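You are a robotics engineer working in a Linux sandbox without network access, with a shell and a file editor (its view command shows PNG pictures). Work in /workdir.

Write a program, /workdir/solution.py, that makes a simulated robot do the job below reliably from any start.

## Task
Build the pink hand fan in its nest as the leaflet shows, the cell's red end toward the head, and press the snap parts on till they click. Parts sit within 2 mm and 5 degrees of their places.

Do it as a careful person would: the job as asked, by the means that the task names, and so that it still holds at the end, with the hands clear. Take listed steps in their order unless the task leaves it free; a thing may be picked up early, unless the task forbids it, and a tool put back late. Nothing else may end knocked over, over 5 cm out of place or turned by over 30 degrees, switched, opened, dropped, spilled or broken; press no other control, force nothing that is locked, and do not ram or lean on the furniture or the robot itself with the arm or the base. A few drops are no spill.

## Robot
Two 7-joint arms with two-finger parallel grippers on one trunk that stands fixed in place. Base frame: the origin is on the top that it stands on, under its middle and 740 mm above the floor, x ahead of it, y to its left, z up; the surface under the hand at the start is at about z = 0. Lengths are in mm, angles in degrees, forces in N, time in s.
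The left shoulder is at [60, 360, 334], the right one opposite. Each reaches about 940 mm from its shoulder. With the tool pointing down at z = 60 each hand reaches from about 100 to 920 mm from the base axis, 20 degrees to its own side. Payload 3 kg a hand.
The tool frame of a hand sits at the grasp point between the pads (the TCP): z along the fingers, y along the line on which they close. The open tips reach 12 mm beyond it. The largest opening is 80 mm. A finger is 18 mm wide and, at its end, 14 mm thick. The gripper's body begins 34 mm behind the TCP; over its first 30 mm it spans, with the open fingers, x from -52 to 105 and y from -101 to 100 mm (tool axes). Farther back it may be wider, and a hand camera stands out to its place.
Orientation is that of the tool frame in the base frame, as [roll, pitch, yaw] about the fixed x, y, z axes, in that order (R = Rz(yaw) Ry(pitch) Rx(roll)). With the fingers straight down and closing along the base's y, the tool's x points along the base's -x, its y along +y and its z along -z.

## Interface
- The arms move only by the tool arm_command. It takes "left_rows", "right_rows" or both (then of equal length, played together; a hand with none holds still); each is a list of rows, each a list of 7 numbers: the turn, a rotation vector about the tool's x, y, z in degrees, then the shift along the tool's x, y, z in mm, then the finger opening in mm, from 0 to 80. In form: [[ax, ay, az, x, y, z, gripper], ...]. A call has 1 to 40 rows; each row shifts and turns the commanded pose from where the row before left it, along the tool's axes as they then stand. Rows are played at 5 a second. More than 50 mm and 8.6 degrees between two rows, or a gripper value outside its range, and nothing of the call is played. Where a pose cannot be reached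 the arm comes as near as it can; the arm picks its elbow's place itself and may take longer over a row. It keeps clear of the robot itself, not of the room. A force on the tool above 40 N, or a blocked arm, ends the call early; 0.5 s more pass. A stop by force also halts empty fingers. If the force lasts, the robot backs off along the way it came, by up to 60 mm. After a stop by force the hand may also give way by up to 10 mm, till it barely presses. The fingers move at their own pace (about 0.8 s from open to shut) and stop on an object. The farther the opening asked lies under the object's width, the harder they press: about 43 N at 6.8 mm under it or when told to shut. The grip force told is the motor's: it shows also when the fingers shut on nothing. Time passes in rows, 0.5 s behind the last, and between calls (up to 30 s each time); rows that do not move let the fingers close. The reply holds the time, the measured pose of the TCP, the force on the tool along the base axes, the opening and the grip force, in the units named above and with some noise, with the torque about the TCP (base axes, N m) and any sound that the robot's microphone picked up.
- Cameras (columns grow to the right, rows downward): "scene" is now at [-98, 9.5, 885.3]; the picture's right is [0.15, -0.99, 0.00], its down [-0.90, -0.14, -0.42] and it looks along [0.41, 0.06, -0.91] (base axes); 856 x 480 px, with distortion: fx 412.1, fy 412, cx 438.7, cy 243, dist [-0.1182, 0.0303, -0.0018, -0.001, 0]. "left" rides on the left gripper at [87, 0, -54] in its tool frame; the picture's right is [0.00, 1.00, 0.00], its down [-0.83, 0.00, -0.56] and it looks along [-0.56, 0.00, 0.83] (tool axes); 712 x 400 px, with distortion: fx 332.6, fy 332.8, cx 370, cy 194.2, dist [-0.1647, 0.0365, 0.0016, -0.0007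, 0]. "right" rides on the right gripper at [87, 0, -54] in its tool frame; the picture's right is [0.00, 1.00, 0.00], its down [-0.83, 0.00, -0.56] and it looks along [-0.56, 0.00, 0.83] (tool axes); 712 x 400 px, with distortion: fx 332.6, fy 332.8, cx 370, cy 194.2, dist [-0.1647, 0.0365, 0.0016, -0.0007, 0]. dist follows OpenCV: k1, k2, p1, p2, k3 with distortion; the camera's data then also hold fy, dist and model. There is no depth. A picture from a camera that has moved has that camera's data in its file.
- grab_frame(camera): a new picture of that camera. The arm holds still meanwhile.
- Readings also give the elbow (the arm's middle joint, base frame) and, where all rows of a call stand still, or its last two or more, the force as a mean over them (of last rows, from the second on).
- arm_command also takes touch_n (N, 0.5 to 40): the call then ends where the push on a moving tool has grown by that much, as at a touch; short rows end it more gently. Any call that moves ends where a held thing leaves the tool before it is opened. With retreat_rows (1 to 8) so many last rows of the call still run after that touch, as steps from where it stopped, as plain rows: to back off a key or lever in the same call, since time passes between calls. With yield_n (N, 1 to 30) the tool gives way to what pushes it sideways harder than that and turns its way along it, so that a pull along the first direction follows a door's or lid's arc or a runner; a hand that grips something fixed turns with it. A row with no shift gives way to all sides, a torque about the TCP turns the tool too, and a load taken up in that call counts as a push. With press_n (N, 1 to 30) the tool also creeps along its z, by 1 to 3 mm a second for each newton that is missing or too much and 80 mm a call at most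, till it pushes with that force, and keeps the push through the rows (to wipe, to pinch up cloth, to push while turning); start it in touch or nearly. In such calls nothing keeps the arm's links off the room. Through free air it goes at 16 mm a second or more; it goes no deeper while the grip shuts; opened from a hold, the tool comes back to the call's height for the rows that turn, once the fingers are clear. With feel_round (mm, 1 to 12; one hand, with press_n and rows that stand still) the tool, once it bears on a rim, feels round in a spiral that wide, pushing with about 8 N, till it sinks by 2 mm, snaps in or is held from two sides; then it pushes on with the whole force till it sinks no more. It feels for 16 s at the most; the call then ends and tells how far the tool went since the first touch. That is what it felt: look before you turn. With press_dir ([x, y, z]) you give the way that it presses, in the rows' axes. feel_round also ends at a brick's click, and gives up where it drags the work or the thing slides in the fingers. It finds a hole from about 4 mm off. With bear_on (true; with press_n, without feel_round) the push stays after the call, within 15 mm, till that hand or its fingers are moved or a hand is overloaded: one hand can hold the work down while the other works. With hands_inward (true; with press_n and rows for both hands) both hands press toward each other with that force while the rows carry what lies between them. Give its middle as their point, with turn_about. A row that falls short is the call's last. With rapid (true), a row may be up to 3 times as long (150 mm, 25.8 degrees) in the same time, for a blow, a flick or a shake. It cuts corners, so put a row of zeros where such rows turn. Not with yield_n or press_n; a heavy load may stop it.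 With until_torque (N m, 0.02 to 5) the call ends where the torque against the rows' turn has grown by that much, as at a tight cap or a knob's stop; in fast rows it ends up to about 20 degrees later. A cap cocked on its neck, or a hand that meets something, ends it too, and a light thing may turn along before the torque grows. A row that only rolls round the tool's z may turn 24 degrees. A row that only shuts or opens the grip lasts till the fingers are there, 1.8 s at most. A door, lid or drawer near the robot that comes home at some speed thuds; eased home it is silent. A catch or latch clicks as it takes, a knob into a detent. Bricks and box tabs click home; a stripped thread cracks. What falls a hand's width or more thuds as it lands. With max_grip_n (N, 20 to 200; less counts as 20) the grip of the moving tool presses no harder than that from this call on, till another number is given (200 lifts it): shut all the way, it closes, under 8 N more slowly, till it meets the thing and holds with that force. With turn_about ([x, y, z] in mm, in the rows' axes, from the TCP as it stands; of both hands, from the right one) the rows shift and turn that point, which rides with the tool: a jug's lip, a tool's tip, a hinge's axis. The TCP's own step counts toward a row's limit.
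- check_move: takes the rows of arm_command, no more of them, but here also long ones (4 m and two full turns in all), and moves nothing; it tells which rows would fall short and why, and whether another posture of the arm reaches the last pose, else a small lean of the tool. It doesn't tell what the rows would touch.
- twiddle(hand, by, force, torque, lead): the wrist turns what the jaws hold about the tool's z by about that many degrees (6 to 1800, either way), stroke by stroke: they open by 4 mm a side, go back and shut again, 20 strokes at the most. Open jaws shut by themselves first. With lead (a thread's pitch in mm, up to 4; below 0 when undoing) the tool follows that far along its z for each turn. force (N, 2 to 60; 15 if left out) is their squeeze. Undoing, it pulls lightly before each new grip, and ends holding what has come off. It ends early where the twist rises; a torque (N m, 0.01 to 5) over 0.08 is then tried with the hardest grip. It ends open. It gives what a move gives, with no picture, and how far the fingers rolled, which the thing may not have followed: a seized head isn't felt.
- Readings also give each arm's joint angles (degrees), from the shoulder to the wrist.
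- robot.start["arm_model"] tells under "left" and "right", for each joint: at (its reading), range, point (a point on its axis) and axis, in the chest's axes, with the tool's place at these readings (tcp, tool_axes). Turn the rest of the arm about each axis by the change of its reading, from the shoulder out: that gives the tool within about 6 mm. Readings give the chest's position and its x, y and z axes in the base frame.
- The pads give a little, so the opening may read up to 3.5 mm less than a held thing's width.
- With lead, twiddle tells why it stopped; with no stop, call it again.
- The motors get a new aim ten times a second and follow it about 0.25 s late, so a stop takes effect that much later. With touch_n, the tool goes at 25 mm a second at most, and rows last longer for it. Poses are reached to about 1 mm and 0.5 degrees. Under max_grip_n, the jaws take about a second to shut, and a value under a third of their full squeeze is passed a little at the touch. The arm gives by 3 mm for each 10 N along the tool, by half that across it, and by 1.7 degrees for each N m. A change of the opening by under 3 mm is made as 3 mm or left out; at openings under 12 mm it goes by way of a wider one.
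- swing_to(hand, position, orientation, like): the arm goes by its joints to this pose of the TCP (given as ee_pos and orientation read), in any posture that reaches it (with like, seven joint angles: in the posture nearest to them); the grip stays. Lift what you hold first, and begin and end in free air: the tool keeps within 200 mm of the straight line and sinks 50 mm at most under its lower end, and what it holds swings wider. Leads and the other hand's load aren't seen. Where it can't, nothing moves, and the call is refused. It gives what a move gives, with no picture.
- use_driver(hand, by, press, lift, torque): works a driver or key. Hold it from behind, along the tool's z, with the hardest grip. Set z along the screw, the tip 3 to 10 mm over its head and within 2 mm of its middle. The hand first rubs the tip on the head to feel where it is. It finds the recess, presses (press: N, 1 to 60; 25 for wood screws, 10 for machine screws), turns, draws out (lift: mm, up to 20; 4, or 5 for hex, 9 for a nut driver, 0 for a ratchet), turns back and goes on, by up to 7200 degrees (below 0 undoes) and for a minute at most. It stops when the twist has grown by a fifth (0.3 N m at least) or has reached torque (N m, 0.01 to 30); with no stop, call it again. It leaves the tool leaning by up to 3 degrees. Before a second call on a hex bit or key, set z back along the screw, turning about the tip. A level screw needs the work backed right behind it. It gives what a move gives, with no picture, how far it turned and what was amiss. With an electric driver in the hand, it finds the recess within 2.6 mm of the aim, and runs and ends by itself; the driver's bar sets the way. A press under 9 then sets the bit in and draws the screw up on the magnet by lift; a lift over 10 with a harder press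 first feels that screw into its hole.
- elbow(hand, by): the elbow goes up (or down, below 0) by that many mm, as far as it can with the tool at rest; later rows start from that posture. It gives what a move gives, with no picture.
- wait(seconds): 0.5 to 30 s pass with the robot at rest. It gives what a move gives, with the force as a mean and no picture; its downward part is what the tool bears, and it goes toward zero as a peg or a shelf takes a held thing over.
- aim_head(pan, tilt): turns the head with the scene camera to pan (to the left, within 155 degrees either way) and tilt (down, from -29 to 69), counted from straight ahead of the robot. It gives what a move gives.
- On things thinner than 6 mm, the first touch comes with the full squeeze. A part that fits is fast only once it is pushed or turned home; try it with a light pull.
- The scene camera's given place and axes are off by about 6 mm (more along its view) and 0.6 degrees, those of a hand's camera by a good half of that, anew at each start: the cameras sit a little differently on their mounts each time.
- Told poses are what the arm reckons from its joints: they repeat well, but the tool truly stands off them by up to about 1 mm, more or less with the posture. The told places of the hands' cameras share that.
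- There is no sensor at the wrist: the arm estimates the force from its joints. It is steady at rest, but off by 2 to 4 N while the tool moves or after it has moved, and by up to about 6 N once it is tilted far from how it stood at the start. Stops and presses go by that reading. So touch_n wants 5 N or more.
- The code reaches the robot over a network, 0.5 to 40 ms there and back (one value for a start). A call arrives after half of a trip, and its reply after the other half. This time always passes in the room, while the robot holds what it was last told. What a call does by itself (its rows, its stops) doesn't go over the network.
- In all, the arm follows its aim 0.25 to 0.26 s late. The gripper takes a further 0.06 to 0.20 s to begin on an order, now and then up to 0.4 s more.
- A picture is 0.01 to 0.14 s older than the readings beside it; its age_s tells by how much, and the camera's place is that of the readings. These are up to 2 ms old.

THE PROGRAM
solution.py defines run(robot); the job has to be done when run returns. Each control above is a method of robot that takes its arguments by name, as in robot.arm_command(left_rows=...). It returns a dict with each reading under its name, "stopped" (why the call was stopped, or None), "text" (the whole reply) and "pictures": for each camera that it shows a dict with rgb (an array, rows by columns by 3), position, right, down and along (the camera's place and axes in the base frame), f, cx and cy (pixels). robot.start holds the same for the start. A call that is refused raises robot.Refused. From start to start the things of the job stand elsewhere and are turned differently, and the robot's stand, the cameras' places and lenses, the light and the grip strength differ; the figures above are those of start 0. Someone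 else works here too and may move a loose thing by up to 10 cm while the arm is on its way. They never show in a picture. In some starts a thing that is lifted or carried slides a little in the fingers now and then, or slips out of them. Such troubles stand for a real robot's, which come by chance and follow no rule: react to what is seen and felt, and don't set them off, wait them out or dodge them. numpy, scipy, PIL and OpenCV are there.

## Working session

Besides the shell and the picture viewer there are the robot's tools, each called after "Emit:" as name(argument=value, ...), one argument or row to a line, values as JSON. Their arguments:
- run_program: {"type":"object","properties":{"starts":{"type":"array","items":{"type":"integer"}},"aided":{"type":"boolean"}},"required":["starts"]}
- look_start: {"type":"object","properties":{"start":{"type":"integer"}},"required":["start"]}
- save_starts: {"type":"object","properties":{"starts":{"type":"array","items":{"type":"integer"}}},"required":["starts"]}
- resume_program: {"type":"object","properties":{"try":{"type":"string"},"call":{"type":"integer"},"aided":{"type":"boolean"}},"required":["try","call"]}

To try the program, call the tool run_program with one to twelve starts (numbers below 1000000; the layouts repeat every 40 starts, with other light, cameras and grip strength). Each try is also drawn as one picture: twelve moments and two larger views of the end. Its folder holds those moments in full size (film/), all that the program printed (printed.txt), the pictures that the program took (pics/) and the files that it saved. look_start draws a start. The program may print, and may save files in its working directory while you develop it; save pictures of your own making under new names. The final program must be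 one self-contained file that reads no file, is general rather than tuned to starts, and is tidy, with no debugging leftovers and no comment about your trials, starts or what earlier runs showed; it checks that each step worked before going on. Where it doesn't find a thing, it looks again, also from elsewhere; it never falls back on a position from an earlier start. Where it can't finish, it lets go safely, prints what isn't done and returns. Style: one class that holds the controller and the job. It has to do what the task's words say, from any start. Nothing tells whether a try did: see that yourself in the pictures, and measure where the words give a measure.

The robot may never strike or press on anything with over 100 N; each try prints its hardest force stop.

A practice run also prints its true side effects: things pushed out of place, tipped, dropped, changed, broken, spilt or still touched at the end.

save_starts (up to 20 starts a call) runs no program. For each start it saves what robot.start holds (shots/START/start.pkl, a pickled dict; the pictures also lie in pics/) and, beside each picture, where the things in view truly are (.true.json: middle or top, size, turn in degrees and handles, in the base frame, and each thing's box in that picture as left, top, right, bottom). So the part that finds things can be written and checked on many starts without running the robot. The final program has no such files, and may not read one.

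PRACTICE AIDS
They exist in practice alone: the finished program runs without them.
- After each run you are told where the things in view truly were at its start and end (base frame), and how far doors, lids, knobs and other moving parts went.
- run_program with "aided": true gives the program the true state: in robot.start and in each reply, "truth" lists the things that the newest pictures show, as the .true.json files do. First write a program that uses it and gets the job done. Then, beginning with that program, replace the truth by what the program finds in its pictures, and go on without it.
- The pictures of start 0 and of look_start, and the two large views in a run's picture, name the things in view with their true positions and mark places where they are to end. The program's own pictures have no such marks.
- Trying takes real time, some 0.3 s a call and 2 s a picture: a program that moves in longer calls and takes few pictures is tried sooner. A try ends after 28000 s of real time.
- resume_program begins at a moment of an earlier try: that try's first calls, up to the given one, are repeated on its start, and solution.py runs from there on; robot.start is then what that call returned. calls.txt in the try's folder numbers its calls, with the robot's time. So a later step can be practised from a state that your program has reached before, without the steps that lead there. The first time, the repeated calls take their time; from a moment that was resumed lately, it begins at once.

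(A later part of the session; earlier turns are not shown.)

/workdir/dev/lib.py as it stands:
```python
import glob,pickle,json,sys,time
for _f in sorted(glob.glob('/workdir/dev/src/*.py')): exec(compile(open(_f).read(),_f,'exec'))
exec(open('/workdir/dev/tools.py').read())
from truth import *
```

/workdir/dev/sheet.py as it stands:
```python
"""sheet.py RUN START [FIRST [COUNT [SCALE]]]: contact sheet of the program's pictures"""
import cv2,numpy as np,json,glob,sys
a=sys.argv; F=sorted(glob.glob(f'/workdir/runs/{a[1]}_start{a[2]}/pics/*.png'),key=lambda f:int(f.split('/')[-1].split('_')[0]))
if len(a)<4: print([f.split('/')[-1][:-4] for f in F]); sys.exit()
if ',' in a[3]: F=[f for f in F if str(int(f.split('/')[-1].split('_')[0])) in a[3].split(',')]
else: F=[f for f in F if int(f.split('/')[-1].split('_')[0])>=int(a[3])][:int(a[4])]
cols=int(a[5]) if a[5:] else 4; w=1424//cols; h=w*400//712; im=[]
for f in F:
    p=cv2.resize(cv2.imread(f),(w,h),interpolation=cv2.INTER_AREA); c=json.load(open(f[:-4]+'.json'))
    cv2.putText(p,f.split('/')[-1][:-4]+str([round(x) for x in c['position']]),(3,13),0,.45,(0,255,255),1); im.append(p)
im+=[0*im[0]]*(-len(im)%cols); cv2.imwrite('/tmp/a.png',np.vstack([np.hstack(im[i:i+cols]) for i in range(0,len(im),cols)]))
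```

Emit:
run_program(
  starts=[44,51,69,208,218,224,243,249,256,265,271,272],
  aided=true,
)

```text
start 44: the program ran to its end; ended at 618 s after 287 calls; force stops 0; side effects: none; picture: runs/049_start44/film.png
truly, at the start (base frame, mm): fan back shell middle [267.0, 193.0, 10.0], turned -97.0 degrees; small fan motor middle [183.0, -255.0, 13.0], turned -90.0 degrees; switch board middle [368.0, -349.0, 16.0], turned -122.0 degrees; motor clamp ring middle [47.0, -85.0, 5.0], turned 50.0 degrees; six-bladed rotor middle [321.0, -243.0, 7.0], turned 18.0 degrees; front guard middle [505.0, 345.0, 16.0], turned -177.0 degrees; guard badge middle [259.0, -343.0, 5.0], turned -112.0 degrees; rechargeable cell middle [343.0, -100.0, 9.0], turned 178.0 degrees; handle shell middle [44.0, 191.0, 9.0], turned -49.0 degrees; push button middle [352.0, -344.0, 5.0], turned -14.0 degrees; hand fan leaflet middle [519.0, 30.0, 133.0], turned -90.0 degrees; unfinished fan middle [366.0, -548.0, 34.0], turned -87.0 degrees; unfinished fan middle [281.0, -463.0, 34.0], turned -93.0 degrees; unfinished fan middle [366.0, -628.0, 34.0], turned -92.0 degrees; cell rest middle [188.0, -135.0, 9.0], turned -90.0 degrees; unfinished fan middle [191.0, -549.0, 34.0], turned -85.0 degrees
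truly, at the end (base frame, mm): fan back shell middle [253.0, 30.0, 20.0], turned -90.0 degrees; small fan motor middle [313.0, 30.0, 25.0], turned 30.0 degrees; switch board middle [311.0, -115.0, 10.0], turned 172.0 degrees; motor clamp ring middle [-26.0, -143.0, 5.0], turned 50.0 degrees; six-bladed rotor middle [321.0, -243.0, 7.0], turned 18.0 degrees; front guard middle [505.0, 345.0, 16.0], turned -177.0 degrees; guard badge middle [259.0, -343.0, 5.0], turned -112.0 degrees; rechargeable cell middle [394.0, -295.0, 9.0], turned 180.0 degrees; handle shell middle [238.0, 180.0, 9.0], turned -44.0 degrees; push button middle [350.0, -343.0, 5.0], turned -17.0 degrees
Stopped: the clamp ring can't be reached. Not fitted: clamp ring, rotor, front guard, badge, cell, switch board, handle shell, push button.
real 1108 cpu 282

start 51: the program ran to its end; ended at 524 s after 424 calls; force stops 0; side effects: none; picture: runs/049_start51/film.png
truly, at the start (base frame, mm): fan back shell middle [373.0, 203.0, 10.0], turned -93.0 degrees; small fan motor middle [383.0, -315.0, 13.0], turned 179.0 degrees; switch board middle [350.0, -260.0, 10.0], turned 112.0 degrees; motor clamp ring middle [340.0, -230.0, 5.0], turned -40.0 degrees; six-bladed rotor middle [125.0, -150.0, 7.0], turned 29.0 degrees; front guard middle [456.0, 390.0, 16.0], turned -167.0 degrees; guard badge middle [217.0, -302.0, 5.0], turned 60.0 degrees; rechargeable cell middle [346.0, -10.0, 19.0], turned -162.0 degrees; handle shell middle [308.0, 384.0, 9.0], turned -175.0 degrees; push button middle [485.0, -213.0, 5.0], turned -158.0 degrees; hand fan leaflet middle [613.0, 30.0, 133.0], turned -92.0 degrees; unfinished fan middle [381.0, -463.0, 34.0], turned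 -93.0 degrees; unfinished fan middle [466.0, -547.0, 34.0], turned -87.0 degrees; cell rest middle [288.0, -135.0, 9.0], turned -90.0 degrees
truly, at the end (base frame, mm): fan back shell middle [353.0, 31.0, 20.0], turned -90.0 degrees; switch board middle [341.0, 30.0, 34.0], turned -90.0 degrees; six-bladed rotor middle [413.0, 30.0, 37.0], turned 90.0 degrees; front guard middle [413.0, 31.0, 40.0], turned 133.0 degrees; guard badge middle [413.0, 31.0, 53.0], turned -145.0 degrees; rechargeable cell middle [287.0, 31.0, 24.0], turned -90.0 degrees; handle shell middle [304.0, 31.0, 29.0], turned -90.0 degrees; push button middle [345.0, 30.0, 43.0], turned 24.0 degrees
The fan is built.
real 959 cpu 64

start 69: the program ran to its end; ended at 559 s after 455 calls; force stops 0; side effects: none; picture: runs/049_start69/film.png
truly, at the start (base frame, mm): fan back shell middle [229.0, 160.0, 10.0], turned -94.0 degrees; small fan motor middle [397.0, 159.0, 13.0], turned 178.0 degrees; switch board middle [336.0, 3.0, 20.0], turned 32.0 degrees; motor clamp ring middle [398.0, -193.0, 5.0], turned -58.0 degrees; six-bladed rotor middle [341.0, -349.0, 7.0], turned 11.0 degrees; front guard middle [485.0, 328.0, 16.0], turned 160.0 degrees; guard badge middle [158.0, -221.0, 5.0], turned -22.0 degrees; rechargeable cell middle [435.0, -7.0, 19.0], turned -24.0 degrees; handle shell middle [302.0, 306.0, 9.0], turned -19.0 degrees; push button middle [212.0, -284.0, 5.0], turned 18.0 degrees; hand fan leaflet middle [627.0, 30.0, 133.0], turned -90.0 degrees; unfinished fan middle [381.0, -463.0, 34.0], turned -93.0 degrees; unfinished fan middle [466.0, -548.0, 34.0], turned -87.0 degrees; unfinished fan middle [466.0, -628.0, 34.0], turned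 -92.0 degrees; cell rest middle [288.0, -135.0, 9.0], turned -90.0 degrees; unfinished fan middle [291.0, -549.0, 34.0], turned -85.0 degrees
truly, at the end (base frame, mm): fan back shell middle [353.0, 29.0, 20.0], turned -90.0 degrees; motor clamp ring middle [413.0, 29.0, 24.0], turned -38.0 degrees; six-bladed rotor middle [413.0, 29.0, 37.0], turned 31.0 degrees; front guard middle [413.0, 29.0, 40.0], turned 160.0 degrees; guard badge middle [413.0, 29.0, 53.0], turned 53.0 degrees; handle shell middle [304.0, 29.0, 29.0], turned -90.0 degrees; push button middle [345.0, 30.0, 43.0], turned 138.0 degrees
The fan is built.
real 1073 cpu 69

start 208: the program ran to its end; ended at 499 s after 411 calls; force stops 0; side effects: none; picture: runs/049_start208/film.png
truly, at the start (base frame, mm): fan back shell middle [328.0, 114.0, 10.0], turned -102.0 degrees; small fan motor middle [380.0, -349.0, 13.0], turned 98.0 degrees; switch board middle [452.0, -212.0, 10.0], turned -141.0 degrees; motor clamp ring middle [149.0, -139.0, 5.0], turned 32.0 degrees; six-bladed rotor middle [492.0, -431.0, 7.0], turned 73.0 degrees; front guard middle [517.0, 266.0, 16.0], turned -135.0 degrees; guard badge middle [178.0, -234.0, 5.0], turned 38.0 degrees; rechargeable cell middle [474.0, -119.0, 19.0], turned 167.0 degrees; handle shell middle [221.0, 278.0, 9.0], turned -156.0 degrees; push button middle [383.0, -215.0, 5.0], turned -61.0 degrees; hand fan leaflet middle [627.0, -70.0, 133.0], turned -90.0 degrees; unfinished fan middle [381.0, -563.0, 34.0], turned -93.0 degrees; unfinished fan middle [466.0, -648.0, 34.0], turned -87.0 degrees; cell rest middle [288.0, -235.0, 9.0], turned -90.0 degrees; unfinished fan middle [291.0, -649.0, 34.0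], turned -85.0 degrees; unfinished fan middle [466.0, -728.0, 34.0], turned -92.0 degrees
truly, at the end (base frame, mm): fan back shell middle [353.0, -69.0, 20.0], turned -90.0 degrees; switch board middle [342.0, -69.0, 34.0], turned -90.0 degrees; six-bladed rotor middle [413.0, -69.0, 37.0], turned 89.0 degrees; front guard middle [413.0, -69.0, 40.0], turned -119.0 degrees; guard badge middle [413.0, -69.0, 53.0], turned 145.0 degrees; rechargeable cell middle [287.0, -70.0, 24.0], turned -90.0 degrees; handle shell middle [305.0, -69.0, 29.0], turned -90.0 degrees; push button middle [346.0, -69.0, 43.0], turned 159.0 degrees
The fan is built.
real 954 cpu 59

start 218: the program ran to its end; ended at 669 s after 510 calls; force stops 0; side effects: none; picture: runs/049_start218/film.png
truly, at the start (base frame, mm): fan back shell middle [513.0, 301.0, 10.0], turned 26.0 degrees; small fan motor middle [415.0, -170.0, 13.0], turned -100.0 degrees; switch board middle [310.0, -355.0, 10.0], turned -134.0 degrees; six-bladed rotor middle [499.0, -385.0, 7.0], turned 152.0 degrees; front guard middle [315.0, 312.0, 16.0], turned -98.0 degrees; guard badge middle [424.0, -279.0, 5.0], turned 8.0 degrees; rechargeable cell middle [322.0, -446.0, 9.0], turned -16.0 degrees; handle shell middle [155.0, -123.0, 9.0], turned -170.0 degrees; push button middle [410.0, -392.0, 5.0], turned 124.0 degrees; unfinished fan middle [381.0, -563.0, 34.0], turned -93.0 degrees; hand fan leaflet middle [627.0, -70.0, 133.0], turned -90.0 degrees; unfinished fan middle [466.0, -647.0, 34.0], turned -87.0 degrees; unfinished fan middle [291.0, -649.0, 34.0], turned -85.0 degrees; unfinished fan middle [466.0, -728.0, 34.0], turned -92.0 degrees; unfinished fan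 middle [291.0, -722.0, 34.0], turned -94.0 degrees; cell rest middle [288.0, -235.0, 9.0], turned -90.0 degrees
truly, at the end (base frame, mm): fan back shell middle [353.0, -70.0, 20.0], turned -90.0 degrees; six-bladed rotor middle [413.0, -70.0, 37.0], turned -151.0 degrees; front guard middle [413.0, -70.0, 40.0], turned -138.0 degrees; guard badge middle [413.0, -70.0, 53.0], turned 28.0 degrees; rechargeable cell middle [287.0, -70.0, 24.0], turned -90.0 degrees; handle shell middle [305.0, -70.0, 29.0], turned -90.0 degrees; push button middle [346.0, -70.0, 43.0], turned 8.0 degrees
The fan is built.
real 1221 cpu 96

start 224: the program ran to its end; ended at 597 s after 472 calls; force stops 0; side effects: none; picture: runs/049_start224/film.png
truly, at the start (base frame, mm): fan back shell middle [299.0, 273.0, 10.0], turned -83.0 degrees; small fan motor middle [166.0, -115.0, 13.0], turned 106.0 degrees; switch board middle [308.0, -251.0, 10.0], turned 131.0 degrees; motor clamp ring middle [115.0, 44.0, 5.0], turned -153.0 degrees; six-bladed rotor middle [422.0, -45.0, 7.0], turned 117.0 degrees; front guard middle [491.0, 475.0, 16.0], turned -93.0 degrees; guard badge middle [217.0, -257.0, 5.0], turned -108.0 degrees; rechargeable cell middle [199.0, 80.0, 9.0], turned -178.0 degrees; handle shell middle [300.0, 497.0, 9.0], turned 139.0 degrees; push button middle [426.0, -222.0, 5.0], turned 144.0 degrees; hand fan leaflet middle [623.0, 116.0, 133.0], turned -90.0 degrees; cell rest middle [288.0, -35.0, 9.0], turned -90.0 degrees; unfinished fan middle [381.0, -363.0, 34.0], turned -93.0 degrees; unfinished fan middle [466.0, -447.0, 34.0], turned -87.0 degrees; unfinished fan middle [291.0, -449.0, 34.0], turned -85.0 degrees
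truly, at the end (base frame, mm): fan back shell middle [353.0, 130.0, 20.0], turned -90.0 degrees; six-bladed rotor middle [413.0, 130.0, 37.0], turned 150.0 degrees; front guard middle [413.0, 130.0, 40.0], turned -114.0 degrees; guard badge middle [413.0, 130.0, 53.0], turned -8.0 degrees; rechargeable cell middle [287.0, 130.0, 25.0], turned -90.0 degrees; handle shell middle [304.0, 130.0, 29.0], turned -90.0 degrees; push button middle [345.0, 130.0, 43.0], turned 124.0 degrees
The fan is built.
real 1120 cpu 76

start 243: the program ran to its end; ended at 515 s after 425 calls; force stops 0; side effects: none; picture: runs/049_start243/film.png
truly, at the start (base frame, mm): fan back shell middle [366.0, 215.0, 10.0], turned -85.0 degrees; small fan motor middle [104.0, -220.0, 13.0], turned -98.0 degrees; switch board middle [257.0, -257.0, 10.0], turned -152.0 degrees; motor clamp ring middle [423.0, -329.0, 5.0], turned 14.0 degrees; six-bladed rotor middle [295.0, -319.0, 7.0], turned -110.0 degrees; front guard middle [538.0, 393.0, 16.0], turned -160.0 degrees; guard badge middle [407.0, -227.0, 5.0], turned 151.0 degrees; rechargeable cell middle [396.0, 26.0, 19.0], turned -65.0 degrees; handle shell middle [361.0, 375.0, 9.0], turned -18.0 degrees; push button middle [455.0, -107.0, 5.0], turned -35.0 degrees; hand fan leaflet middle [610.0, 54.0, 133.0], turned -88.0 degrees; unfinished fan middle [466.0, -547.0, 34.0], turned -87.0 degrees; unfinished fan middle [381.0, -463.0, 34.0], turned -93.0 degrees; unfinished fan middle [466.0, -628.0, 34.0], turned -92.0 degrees; unfinished fan middle [291.0, -549.0, 34.0], turned -85.0 degrees; unfinished fan middle [291.0, -622.0, 34.0], turned -94.0 degrees
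truly, at the end (base frame, mm): fan back shell middle [354.0, 30.0, 20.0], turned -90.0 degrees; switch board middle [342.0, 31.0, 34.0], turned -90.0 degrees; six-bladed rotor middle [414.0, 30.0, 37.0], turned -29.0 degrees; front guard middle [414.0, 30.0, 40.0], turned 160.0 degrees; guard badge middle [414.0, 30.0, 53.0], turned 171.0 degrees; rechargeable cell middle [288.0, 30.0, 24.0], turned -90.0 degrees; handle shell middle [305.0, 30.0, 29.0], turned -90.0 degrees; push button middle [346.0, 31.0, 43.0], turned -15.0 degrees
The fan is built.
real 977 cpu 60

start 249: the program ran to its end; ended at 551 s after 443 calls; force stops 0; side effects: none; picture: runs/049_start249/film.png
truly, at the start (base frame, mm): fan back shell middle [361.0, 213.0, 10.0], turned -102.0 degrees; small fan motor middle [412.0, -299.0, 13.0], turned 78.0 degrees; switch board middle [217.0, -228.0, 10.0], turned 97.0 degrees; motor clamp ring middle [425.0, -78.0, 5.0], turned 73.0 degrees; six-bladed rotor middle [550.0, -281.0, 7.0], turned 82.0 degrees; front guard middle [466.0, 361.0, 16.0], turned -76.0 degrees; guard badge middle [137.0, -80.0, 5.0], turned 129.0 degrees; rechargeable cell middle [290.0, -384.0, 9.0], turned -91.0 degrees; handle shell middle [261.0, 352.0, 9.0], turned -124.0 degrees; push button middle [191.0, 84.0, 5.0], turned 25.0 degrees; hand fan leaflet middle [627.0, 30.0, 133.0], turned -90.0 degrees; unfinished fan middle [381.0, -463.0, 34.0], turned -93.0 degrees; unfinished fan middle [466.0, -548.0, 34.0], turned -87.0 degrees; cell rest middle [288.0, -135.0, 9.0], turned -90.0 degrees
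truly, at the end (base frame, mm): fan back shell middle [354.0, 29.0, 20.0], turned -90.0 degrees; six-bladed rotor middle [414.0, 29.0, 37.0], turned 150.0 degrees; front guard middle [414.0, 29.0, 40.0], turned -76.0 degrees; guard badge middle [414.0, 29.0, 53.0], turned 129.0 degrees; rechargeable cell middle [288.0, 29.0, 24.0], turned -91.0 degrees; handle shell middle [305.0, 30.0, 29.0], turned -90.0 degrees; push button middle [346.0, 30.0, 43.0], turned -15.0 degrees
The fan is built.
real 1043 cpu 70

start 256: the program ran to its end; ended at 504 s after 420 calls; force stops 0; side effects: none; picture: runs/049_start256/film.png
truly, at the start (base frame, mm): fan back shell middle [362.0, 55.0, 10.0], turned -96.0 degrees; small fan motor middle [311.0, -335.0, 13.0], turned -91.0 degrees; switch board middle [200.0, -8.0, 10.0], turned 129.0 degrees; motor clamp ring middle [92.0, -185.0, 5.0], turned -179.0 degrees; six-bladed rotor middle [360.0, -415.0, 7.0], turned -96.0 degrees; front guard middle [432.0, 252.0, 16.0], turned -131.0 degrees; guard badge middle [487.0, -323.0, 5.0], turned -94.0 degrees; rechargeable cell middle [423.0, -217.0, 9.0], turned -126.0 degrees; handle shell middle [188.0, 200.0, 9.0], turned -168.0 degrees; push button middle [180.0, -89.0, 5.0], turned -146.0 degrees; hand fan leaflet middle [627.0, -70.0, 133.0], turned -90.0 degrees; cell rest middle [288.0, -235.0, 9.0], turned -90.0 degrees; unfinished fan middle [381.0, -563.0, 34.0], turned -93.0 degrees; unfinished fan middle [466.0, -648.0, 34.0], turned -87.0 degrees; unfinished fan middle [291.0, -649.0, 34.0], turned -85.0 degrees
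truly, at the end (base frame, mm): fan back shell middle [353.0, -70.0, 20.0], turned -90.0 degrees; motor clamp ring middle [413.0, -70.0, 24.0], turned -81.0 degrees; six-bladed rotor middle [413.0, -70.0, 37.0], turned -30.0 degrees; front guard middle [413.0, -70.0, 40.0], turned -151.0 degrees; guard badge middle [413.0, -70.0, 53.0], turned -94.0 degrees; handle shell middle [305.0, -70.0, 29.0], turned -90.0 degrees; push button middle [346.0, -70.0, 43.0], turned -66.0 degrees
The fan is built.
real 948 cpu 60

start 265: the program ran to its end; ended at 574 s after 450 calls; force stops 0; side effects: none; picture: runs/049_start265/film.png
truly, at the start (base frame, mm): fan back shell middle [358.0, 191.0, 10.0], turned -86.0 degrees; small fan motor middle [130.0, -263.0, 13.0], turned -141.0 degrees; switch board middle [208.0, 170.0, 10.0], turned -58.0 degrees; motor clamp ring middle [563.0, -244.0, 5.0], turned 42.0 degrees; six-bladed rotor middle [146.0, -56.0, 7.0], turned -12.0 degrees; front guard middle [522.0, 414.0, 16.0], turned -87.0 degrees; guard badge middle [307.0, -348.0, 5.0], turned 127.0 degrees; rechargeable cell middle [327.0, -66.0, 9.0], turned 109.0 degrees; handle shell middle [287.0, 329.0, 9.0], turned -87.0 degrees; push button middle [404.0, -271.0, 5.0], turned -164.0 degrees; hand fan leaflet middle [600.0, 45.0, 133.0], turned -93.0 degrees
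truly, at the end (base frame, mm): fan back shell middle [354.0, 30.0, 20.0], turned -90.0 degrees; switch board middle [342.0, 30.0, 34.0], turned -90.0 degrees; six-bladed rotor middle [413.0, 31.0, 37.0], turned 151.0 degrees; front guard middle [414.0, 31.0, 40.0], turned -147.0 degrees; guard badge middle [414.0, 31.0, 53.0], turned 146.0 degrees; rechargeable cell middle [288.0, 30.0, 24.0], turned -90.0 degrees; handle shell middle [305.0, 31.0, 29.0], turned -90.0 degrees; push button middle [346.0, 30.0, 43.0], turned -124.0 degrees
The fan is built.
real 1143 cpu 76

start 271: the program ran to its end; ended at 602 s after 465 calls; force stops 0; side effects: none; picture: runs/049_start271/film.png
truly, at the start (base frame, mm): fan back shell middle [235.0, 191.0, 10.0], turned 78.0 degrees; small fan motor middle [394.0, -91.0, 13.0], turned 146.0 degrees; switch board middle [378.0, -273.0, 10.0], turned 130.0 degrees; motor clamp ring middle [98.0, -179.0, 5.0], turned 162.0 degrees; six-bladed rotor middle [439.0, -297.0, 7.0], turned -18.0 degrees; front guard middle [609.0, 357.0, 16.0], turned -163.0 degrees; guard badge middle [231.0, -308.0, 5.0], turned 144.0 degrees; rechargeable cell middle [294.0, -278.0, 9.0], turned -177.0 degrees; handle shell middle [327.0, 316.0, 9.0], turned 83.0 degrees; push button middle [161.0, -169.0, 5.0], turned 5.0 degrees; hand fan leaflet middle [627.0, 30.0, 133.0], turned -90.0 degrees; unfinished fan middle [381.0, -463.0, 34.0], turned -93.0 degrees; unfinished fan middle [466.0, -547.0, 34.0], turned -87.0 degrees; unfinished fan middle [466.0, -628.0, 34.0], turned -92.0 degrees; unfinished fan middle [291.0, -549.0, 34.0], turned -85.0 degrees; cell rest middle [288.0, -135.0, 9.0], turned -90.0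 degrees
truly, at the end (base frame, mm): fan back shell middle [354.0, 29.0, 20.0], turned -90.0 degrees; motor clamp ring middle [414.0, 29.0, 24.0], turned -105.0 degrees; six-bladed rotor middle [414.0, 29.0, 37.0], turned -25.0 degrees; front guard middle [414.0, 29.0, 40.0], turned -174.0 degrees; guard badge middle [414.0, 29.0, 53.0], turned -103.0 degrees; handle shell middle [305.0, 30.0, 29.0], turned -90.0 degrees; push button middle [346.0, 29.0, 43.0], turned 85.0 degrees
The fan is built.
real 1131 cpu 76

start 272: the program ran to its end; ended at 684 s after 506 calls; force stops 0; side effects: none; picture: runs/049_start272/film.png
truly, at the start (base frame, mm): fan back shell middle [364.0, 175.0, 10.0], turned -174.0 degrees; small fan motor middle [260.0, 164.0, 13.0], turned -64.0 degrees; switch board middle [323.0, -295.0, 10.0], turned 0.0 degrees; motor clamp ring middle [12.0, -80.0, 5.0], turned -75.0 degrees; six-bladed rotor middle [380.0, -409.0, 7.0], turned 151.0 degrees; front guard middle [372.0, 383.0, 16.0], turned 127.0 degrees; guard badge middle [397.0, -130.0, 5.0], turned -131.0 degrees; rechargeable cell middle [266.0, -370.0, 9.0], turned -106.0 degrees; handle shell middle [232.0, 328.0, 9.0], turned -154.0 degrees; push button middle [245.0, -298.0, 5.0], turned 176.0 degrees; hand fan leaflet middle [550.0, 39.0, 133.0], turned -91.0 degrees; unfinished fan middle [416.0, -598.0, 34.0], turned -87.0 degrees; unfinished fan middle [331.0, -513.0, 34.0], turned -93.0 degrees
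truly, at the end (base frame, mm): fan back shell middle [303.0, -21.0, 20.0], turned -90.0 degrees; motor clamp ring middle [363.0, -21.0, 24.0], turned -172.0 degrees; six-bladed rotor middle [363.0, -21.0, 37.0], turned -149.0 degrees; front guard middle [363.0, -21.0, 40.0], turned 127.0 degrees; guard badge middle [363.0, -21.0, 53.0], turned -152.0 degrees; handle shell middle [255.0, -20.0, 29.0], turned -90.0 degrees; push button middle [295.0, -21.0, 43.0], turned -166.0 degrees
The fan is built.
real 1233 cpu 99
```

```bash
cd /workdir; grep -c SLIP runs/049*/log.txt | tr '\n' ' '; echo; sed -n '/===== clamp ring/,$p' runs/049_start44/log.txt | grep -v "^ handy" | cut -c1-160 | head -70; grep -m1 survey runs/049_start44/log.txt; cd dev; python t_stem.py 049
```

```text
runs/049_start208/log.txt:0 runs/049_start218/log.txt:2 runs/049_start224/log.txt:0 runs/049_start243/log.txt:0 runs/049_start249/log.txt:1 runs/049_start256/log.txt:0 runs/049_start265/log.txt:1 runs/049_start271/log.txt:1 runs/049_start272/log.txt:0 runs/049_start44/log.txt:0 runs/049_start51/log.txt:1 runs/049_start69/log.txt:1 
===== clamp ring 143 221.0
 grip clamp ring ('left', 574, 'aside', 49, -38, 28, '', '', '', [82, 25, 1, 128, 25, 50, 25]) 2.7
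 fit clamp ring [ 46.77 -84.88   0.01] 0 tilt 0 0.64 77
 fit clamp ring [ 46.77 -84.88   0.01] 0 tilt 0 0.64 77
 grip clamp ring ('left', 513, 'aside', 49, 133, 22, '', '', '', [86, 23, 0, 131, 19, 45, -157]) 2.2
 fit clamp ring [ -25.7  -142.71   -0.01] 0 tilt 0 0.91 109
 grip clamp ring ('left', 607, 'aside', 49, -148, 28, '', '', '', [151, 45, -45, 114, 16, 56, -51]) 6.5
  route left [ -51. -158.   59.] None 0 1.4
 grip clamp ring ('left', 616, 'aside', 49, -148, 33, '', '', '', [146, 45, -40, 109, 8, 60, -45]) 6.3
  route left [ -55. -160.   57.] None 0 1.3
 grip clamp ring ('left', 620, 'aside', 49, -148, 22, '', '', '', [156, 46, -51, 118, 26, 51, -59]) 6.5
  route left [ -46. -155.   61.] None 0 1.1
 grip clamp ring ('left', 652, 'aside', 49, -138, 28, '', '', '', [151, 48, -48, 110, 22, 62, -47]) 6.0
  route left [ -48. -162.   59.] None 0 1.1
 grip clamp ring ('left', 656, 'aside', 49, -138, 33, '', '', '', [145, 48, -41, 105, 13, 66, -41]) 6.3
  route left [ -51. -165.   57.] None 0 1.2
 grip clamp ring ('left', 660, 'aside', 49, -128, 22, '', '', '', [156, 52, -56, 113, 37, 62, -49]) 6.6
  route left [ -40. -161.   61.] None 0 1.1
 grip clamp ring ('left', 667, 'aside', 49, -148, 42, 'drawn', '', '', [138, 47, -30, 101, -3, 71, -37]) 6.5
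  route left [ -61. -164.   52.] None 0 1.3
 grip clamp ring ('right', 675, 'aside', 49, 32, 12, '', '', '', [133, 14, 10, 161, 125, -17, -15]) 6.4
  route right [ -37. -149.   63.] None 0 2.1
 grip clamp ring ('left', 692, 'aside', 49, -158, 33, '', '', '', [145, 41, -37, 114, -1, 54, -47]) 6.5
  route left [ -57. -155.   57.] None 0 0.6
 grip clamp ring ('left', 707, 'aside', 49, -158, 28, '', '', '', [151, 42, -44, 118, 10, 50, -55]) 6.5
  route left [ -53. -153.   59.] None 0 0.6
 grip clamp ring ('right', 718, 'aside', 49, -148, 42, 'drawn', '', '', [141, 6, -1, 169, -66, 44, -7]) 6.7
  route right [ -61. -164.   52.] 3 0 0.8
  REFUSED swing_to right [ -61. -164.   52.] [135, -35, 3, 100, 2, 115, -3] [141, 6, -1, 169, -66, 44, -7] it found no way there; nothing
  REFUSED swing_to right [ -61. -164.   52.] [133, -14, 5, 134, -31, 79, -6] [141, 6, -1, 169, -66, 44, -7] it found no way there; nothing
  REFUSED swing_to right [ -61. -164.   52.] [130, -4, 9, 152, -48, 61, -6] [141, 6, -1, 169, -66, 44, -7] it found no way there; nothing
  REFUSED swing_to right [ -61. -164.   52.] [129, 1, 11, 160, -57, 53, -6] [141, 6, -1, 169, -66, 44, -7] it found no way there; nothing
  REFUSED swing_to right [ -61. -164.   52.] [136, -28, 6, 140, 3, 68, -8] [141, 6, -1, 169, -66, 44, -7] it found no way there; nothing
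  REFUSED swing_to right [ -61. -164.   52.] [134, -11, 7, 154, -30, 56, -8] [141, 6, -1, 169, -66, 44, -7] it found no way there; nothing
  REFUSED swing_to right [ -61. -164.   52.] [131, -2, 10, 162, -48, 50, -8] [141, 6, -1, 169, -66, 44, -7] it found no way there; nothing
  REFUSED swing_to right [ -61. -164.   52.] [131, 2, 10, 165, -58, 47, -7] [141, 6, -1, 169, -66, 44, -7] it found no way there; nothing
 grip clamp ring ('right', 715, 'aside', 49, -158, 42, 'drawn', '', '', [124, 8, 14, 166, -58, 47, -7]) 6.6
 fit clamp ring [ -26.46 -142.79    3.99] 0 tilt 3 1.0 120
 search clamp ring
  route right [ 347. -360.  670.] 4 0 1.4
  swing right [ -91. -139.   80.] [131.   2.  10. 165. -57.  47.  -7.] [-8.  0.  8.  0. -1.  0.  0.] None
survey 184 guard(503,342) rotor(321,-244) badge(259,-342) shell(45,192) rest(189,-136) button(351,-344) cell(393,-300) board(311,-120)
 search -> True
 grip clamp ring ('right', 756, 'aside', 49, -79, 28, '', '', '', [49, 46, 55, 121, -38, 68, -151]) 1.6
  route right [-48.  86.  63.] None 0 1.2
 grip clamp ring ('left', 814, 'aside', 49, -69, 28, '', '', '', [-145, 44, -57, 162, 126, 9, -29]) 1.5
  route left [-53.  84.  63.] None 0 0.3
 grip clamp ring ('left', 819, 'aside', 49, -69, 33, '', '', '', [-139, 51, -54, 162, 129, 10, -23]) 1.6
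  route left [-55.  89.  61.] None 0 0.3
 grip clamp ring ('left', 859, 'aside', 49, -79, 28, '', '', '', [-145, 43, -60, 162, 140, 13, -55]) 1.4
  route left [-48.  86.  63.] None 0 0.3
 grip clamp ring ('left', 882, 'aside', 49, -79, 33, '', '', '', [-140, 49, -58, 162, 148, 13, -55]) 1.3
  route left [-49.  90.  61.] None 0 0.4
 grip clamp ring None 1.3
  route left [-113.   57.  182.] None 0 1.0
  route right [-118.  -68.  182.] 3 0 0.8
 fit clamp ring [-59.88  63.42   6.01] -1 tilt 33 0.37 32
 fit clamp ring [-67.26  91.35  -5.83] 1 tilt 19 0.27 32
 fit clamp ring [-32.76  61.73   0.  ] 0 tilt 0 0.28 33
 unsure clamp ring False 24 ([-26.0, -143.0, 5.0], 0)
 search clamp ring
  route right [ 347. -360.  670.] 3 0 0.6
survey 204 guard(503,344) rotor(321,-244) badge(259,-342) shell(45,192) rest(189,-136) button(349,-344) cell(393,-298) board(311,-120)
 search -> True
 grip clamp ring ('left', 628, 'aside', 49, -80, 0, '', '', '', [78, 20, 45, 150, 138, -21, -99]) 0.2
  route left [-46. 103.  68.] None 0 0.8
 grip clamp ring ('left', 631, 'aside', 49, -100, 0, '', '', '', [78, 20, 45, 150, 138, -21, -119]) 0.2
  route left [-46. 103.  68.] None 0 1.1
 grip clamp ring ('right', 636, 'aside', 49, 127, 28, '', '', '', [153, 44, -47, 115, 24, 64, -37]) 5.0
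  route right [-64. 126.  63.] None 0 0.5
survey 41 shell(325,184) guard(503,344) rotor(321,-244) badge(259,-344) shell(45,192) rest(189,-136) ring(49,-86) motor(185,-256) button(351,-344) cell(345,-100) board(377,-356)
['208', '218', '224', '243', '249', '256', '265', '271', '272', '51', '69']
stem x [ 0.1 -0.3  0.   0.   0.2  0.1  0.2  0.2 -0.1 -0.3  0.9] y [-0.2 -0.1  0.6 -0.3 -0.1 -0.3  0.3 -0.5 -0.5  0.4  0.4]
button x [ 0.2  0.2  0.1  0.1  0.3  0.2 -0.3  0.  -0.   0.1  0.6] y [ 0.3  0.   0.4  0.4  0.5 -0.2  0.1 -0.6 -0.5 -0.3  0.1]
```

```bash
cd /workdir; python dev/sheet.py 049 44 160 9 3; cat dev/src/20_arm.py; sed -n '/===== clamp ring/,$p' runs/049_start44/log.txt | grep -v "^ handy" | cut -c1-160 | tail -n +71 | head -50
```

```text
# ---------------------------------------------------------------- the arms

SIDES = ("left", "right")
SHOULDER = {"left": np.array([60.0, 360, 334]), "right": np.array([60.0, -360, 334])}
SENSE = {"left": np.array([-1.0, 1, -1, 1, -1, 1, -1]), "right": np.ones(7)}
LINKS = np.array([[0, 0, 0], [0, 0, 0], [82.5, 0, 316], [-82.5, 0, 384], [0, 0, 0], [-88, 0, 0], [0, 0, 207]])
LOWEST = np.array([-164.0, -99, -164, 6, -164, -33, -209])
HIGHEST = np.array([164.0, 99, 164, 174, 164, 179, 119])
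PARKED = np.array([0.0, -35, 0, 100, 0, 115, 0])
DOWN = turn(1, 180)         # fingers down, hand camera on the side of -x
TIP = 12.2                  # from the TCP to the fingertips
EYE = np.array([87.0, 0, -54])
GAZE = np.array([-0.562, 0, 0.827])


def link_frames(side, joints):
    """Origin and axes of the seven links and of the tool, for an array of postures."""
    joints = np.asarray(joints, float) * SENSE[side]
    origin, axes, frames = SHOULDER[side] + 0 * joints[..., :3], np.eye(3), []
    for i, link in enumerate(LINKS):
        axes = axes @ spin(2 - i % 2, joints[..., i])
        frames.append((origin, axes))
        origin = origin + axes @ link
    return frames + [(origin, axes)]


def tool_at(side, joints):
    return pose_of(*link_frames(side, joints)[7])


def postures(side, pose, margin=4.0):
    """All postures that reach a pose, found in closed form for a row of angles of the last joint."""
    q7 = np.arange(LOWEST[6], HIGHEST[6], 2.0) * SENSE[side][6]
    hand = pose[:3, :3] @ spin(2, -q7)
    wrist = pose[:3, 3] - LINKS[6, 2] * pose[:3, 2] - LINKS[5, 0] * hand[:, :, 0]
    back = np.einsum("nji,nj->ni", hand, SHOULDER[side] - wrist)
    upper, lower = norm(LINKS[2]), norm(LINKS[3])
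    crook = np.arcsin(LINKS[2, 0] / upper) - np.arcsin(LINKS[3, 0] / lower)
    found = []
    with np.errstate(invalid="ignore"):
        q4 = np.degrees(np.arccos(((back ** 2).sum(1) - upper ** 2 - lower ** 2) / (2 * upper * lower)) + crook)
        span = -(spin(1, -q4) @ LINKS[2] + LINKS[3])
        roll = np.degrees(np.arcsin(-back[:, 1] / span[:, 0]))
    for q5 in (roll, wrapped(180 - roll)):
        q6 = np.arctan2(span[:, 0] * np.cos(np.radians(q5)), span[:, 2]) - np.arctan2(back[:, 0], back[:, 2])
        q6 = wrapped(np.degrees(q6) - 90) + 90
        arm = hand @ spin(1, -q6) @ spin(2, -q5) @ spin(1, -q4)
        for sign in (1, -1):
            q1 = np.arctan2(sign * arm[:, 1, 2], sign * arm[:, 0, 2])
            q2 = sign * np.arccos(np.clip(arm[:, 2, 2], -1, 1))
            q3 = np.arctan2(sign * arm[:, 2, 1], -sign * arm[:, 2, 0])
            found.append(np.c_[np.degrees(np.c_[q1, q2, q3]), q4, q5, q6, q7] * SENSE[side])
    found = np.concatenate(found)
    return found[((found > LOWEST + margin) & (found < HIGHEST - margin)).all(1)]


def strain(joints):
    """How awkward postures are: near a limit, with the elbow swung aside or with the wrist turned over."""
    room = np.minimum(joints - LOWEST, HIGHEST - joints)
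    swivel = np.abs(joints[..., 2]) * (0.3 + np.abs(joints[..., 1]) / 60)
    return 4 * np.clip(12 - room, 0, None).sum(-1) + swivel + 0.5 * np.abs(joints[..., 4])


def balls(xs, ys, zs, radius):
    return np.array([[x, y, z, radius] for x in xs for y in ys for z in zs], float)


def finger_balls(opening):
    """The fingers as balls (x, y, z, radius) in the tool frame."""
    half = opening / 2
    one = np.r_[balls((-6, 0, 6), (half + 3, half + 11), (TIP - 3, 0), 3), balls((-4, 4), (half + 17,), (-14,), 7),
                balls((-4, 4), (half + 30,), (-30,), 9)]
    return np.r_[one, one * (1, -1, 1, 1)]


# The gripper's body, the block at its back, the hand camera on its stalk, and the wrist.
HAND_BALLS = np.r_[balls((-9, 9), np.linspace(-92, 92, 11), (-45,), 11),
                   balls((0,), np.linspace(-74, 74, 7), (-72,), 31), balls((0,), (-84, 84), (-112,), 20),
                   balls((-50.5,), (-16.5, 16.5), (-46.5, -79.5), 2), balls((-35,), (0,), (-63,), 17),
                   balls((93.5,), (-12, 12), (-50.5,), 2), balls((107,), (-12, 12), (-68,), 2),
                   balls((89,), (0,), (-68,), 17), balls((58,), (0,), (-80,), 14),
                   balls((0,), (0,), (-125, -165, -205, -245), 52)]


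def arm_balls(side, joints, in_tool):
    """The arm from the elbow on, and the given balls of the tool frame, for an array of postures."""
    frames = link_frames(side, joints)
    elbow, wrist, (tcp, axes) = frames[3][0], frames[5][0], frames[7]
    across = 45 * frames[4][1][..., 1]
    links = [elbow + share * (wrist - elbow) for share in np.linspace(0, 1, 7)] + [wrist + across, wrist - across]
    centres = np.concatenate([np.stack(links, -2), tcp[..., None, :] + in_tool[:, :3] @ axes.swapaxes(-1, -2)], -2)
    return centres, np.r_[85, np.full(8, 65), in_tool[:, 3]]


def clearance(centres, radii, bodies):
    """The gap from each ball to the nearest of some convex bodies, up to 40 mm."""
    gap = np.full(centres.shape[:-1], 40.0)
    reach = np.broadcast_to(radii, gap.shape)
    for body in bodies:
        near = centres[..., 2] - reach < body.corners[:, 2].max() + 40
        distance = (centres[near] @ body.planes[:, :3].T + body.planes[:, 3]).max(1)
        gap[near] = np.minimum(gap[near], distance - reach[near])
    return gap


def way_stations(side, start, goal):
    """Postures through which an arm may go from one to another: raised ones on the way, and drawn-in ones."""
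    stations, ends = [], [tool_at(side, start)[:3, 3], tool_at(side, goal)[:3, 3]]
    for share in (0, 0.25, 0.5, 0.75, 1):
        between = start + share * (goal - start)
        for rise in (0, 40, 100, 220):
            position = ends[0] + share * (ends[1] - ends[0]) + (0, 0, rise)
            found = postures(side, pose_of(position, tool_at(side, between)[:3, :3]))
            if len(found):
                stations.append(found[np.abs(found - between).sum(1).argmin()])
    shapes = [PARKED, PARKED + (0, 0, 0, 25, 0, -35, 0)]
    for radius, height in ((330, 130), (360, 240), (400, 380), (520, 150), (520, 380)):
        found = postures(side, shift(*SHOULDER[side][:2]) @ shift(radius, 0, height) @ DOWN)
        shapes.append(found[strain(found).argmin()])
    for shape in shapes:
        for q1 in (start[0] + start[2], goal[0] + goal[2], (start[0] + start[2] + goal[0] + goal[2]) / 2, 0):
            stations += [np.r_[np.clip(q1, -150, 150), shape[1:6], q7] for q7 in (start[6], goal[6])]
    return np.array(stations)

 grip clamp ring ('left', 638, 'aside', 49, -53, 12, '', '', '', [135, 13, 5, 159, 120, -15, -33]) 3.9
  route left [-54. 113.  67.] None 0 1.5
 grip clamp ring ('right', 640, 'aside', 49, 127, 33, '', '', '', [148, 45, -42, 110, 18, 69, -33]) 4.4
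  route right [-67. 130.  61.] None 0 0.6
 grip clamp ring ('right', 644, 'aside', 49, 137, 28, '', '', '', [150, 40, -42, 117, 15, 58, -39]) 4.6
  route right [-68. 123.  63.] None 0 0.6
 grip clamp ring ('right', 652, 'aside', 49, 137, 33, '', '', '', [146, 41, -38, 113, 10, 64, -35]) 4.8
  route right [-71. 126.  61.] None 0 0.5
 grip clamp ring ('right', 655, 'aside', 49, 147, 33, '', '', '', [145, 38, -34, 116, 2, 59, -37]) 4.7
  route right [-75. 121.  61.] None 0 0.5
--- move aside handle shell {}
 grip handle shell ('right', 203, 'aside', 49, -140, 16, '', '', '', [67, 26, 18, 134, -57, 10, -83]) 6.0
  route right [ 42. 175.  70.] None 0 0.5
 grip handle shell ('right', 204, 'aside', 49, 40, 16, '', '', '', [81, 24, 11, 131, 25, 27, 29]) 5.4
 fit handle shell [ 44.03 191.32   0.01] 41 tilt 0 0.9 81
 grip handle shell ('right', 117, 'aside', 49, 41, 10, '', '', '', [58, 29, 28, 132, -21, 16, 61]) 3.4
 fit handle shell [ 44.08 191.26  -0.  ] 41 tilt 0 0.94 85
 grip handle shell ('right', 102, 'aside', 49, 41, 10, '', '', '', [56, 29, 30, 132, -23, 17, 63]) 2.9
 grip handle shell ('right', 128, 'aside', 49, -139, 10, '', '', '', [56, 29, 30, 132, -23, 17, -117]) 3.8
  route right [ 51. 183.  70.] None 0 1.2
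 grip handle shell ('right', 157, 'aside', 49, 41, 16, '', '', '', [65, 27, 20, 133, -59, 10, 97]) 4.6
  route right [ 42. 175.  70.] 3 0 0.3
 fit handle shell [ 43.92 191.21  -0.  ] 41 tilt 0 0.93 84
 grip handle shell ('right', 143, 'aside', 49, 41, 16, '', '', '', [65, 27, 20, 133, -59, 10, 97]) 4.5
 take True 243 33.8 37.9
 lower 0.3 [[0.1, -0.0, -0.3], [0.0, -0.4, -0.2], [-0.5, -0.1, 8.3]] [ 0.1  0.7 -1. ] 250
 aside handle shell True [237.62 179.66  44.76]
 grip clamp ring ('right', 648, 'aside', 49, 147, 42, '', '', '', [134, 41, -22, 107, -9, 70, -29]) 3.7
  route right [-82. 126.  56.] None 0 1.1
 grip clamp ring ('right', 659, 'aside', 49, 127, 22, '', '', '', [159, 44, -53, 120, 32, 58, -43]) 3.8
  route right [-61. 122.  65.] None 0 1.1
 grip clamp ring ('left', 660, 'aside', 49, -113, 12, '', '', '', [150, 7, -22, 161, 141, -1, -125]) 3.6
  route left [-42. 115.  67.] None 0 1.2
 grip clamp ring ('right', 678, 'aside', 49, 127, 42, '', '', '', [138, 48, -33, 99, 10, 79, -27]) 2.8
  route right [-72. 136.  56.] None 0 0.4
 grip clamp ring ('right', 682, 'aside', 49, 117, 28, '', '', '', [153, 47, -50, 113, 30, 68, -33]) 2.6
  route right [-60. 129.  63.] None 0 0.4
 grip clamp ring ('left', 691, 'aside', 49, -113, 0, '', '', '', [79, 20, 44, 150, 138, -21, -131]) 2.6
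  route left [-46. 103.  67.] None 0 0.6
 grip clamp ring ('right', 691, 'aside', 49, 107, 33, '', '', '', [151, 54, -54, 105, 37, 80, -29]) 2.9
  route right [-57. 136.  61.] None 0 0.4
 grip clamp ring ('right', 693, 'aside', 49, 137, 42, '', '', '', [138, 45, -29, 103, 1, 75, -29]) 2.6
  route right [-77. 131.  56.] None 0 0.4
 grip clamp ring ('right', 694, 'aside', 49, 117, 33, '', '', '', [149, 49, -48, 107, 27, 74, -31]) 2.5
  route right [-62. 133.  61.] None 0 0.4
 grip clamp ring ('left', 695, 'aside', 49, 147, 42, '', '', '', [126, 8, 11, 163, -68, 46, -11]) 2.4
  route left [-82. 126.  56.] None 0 1.2
 grip clamp ring ('right', 697, 'aside', 49, 107, 28, '', '', '', [155, 53, -56, 111, 40, 74, -31]) 2.5
  route right [-55. 131.  63.] None 0 0.4
 grip clamp ring ('left', 710, 'aside', 49, -73, 12, '', '', '', [-150, 21, -62, 169, 102, 7, -25]) 2.3
```

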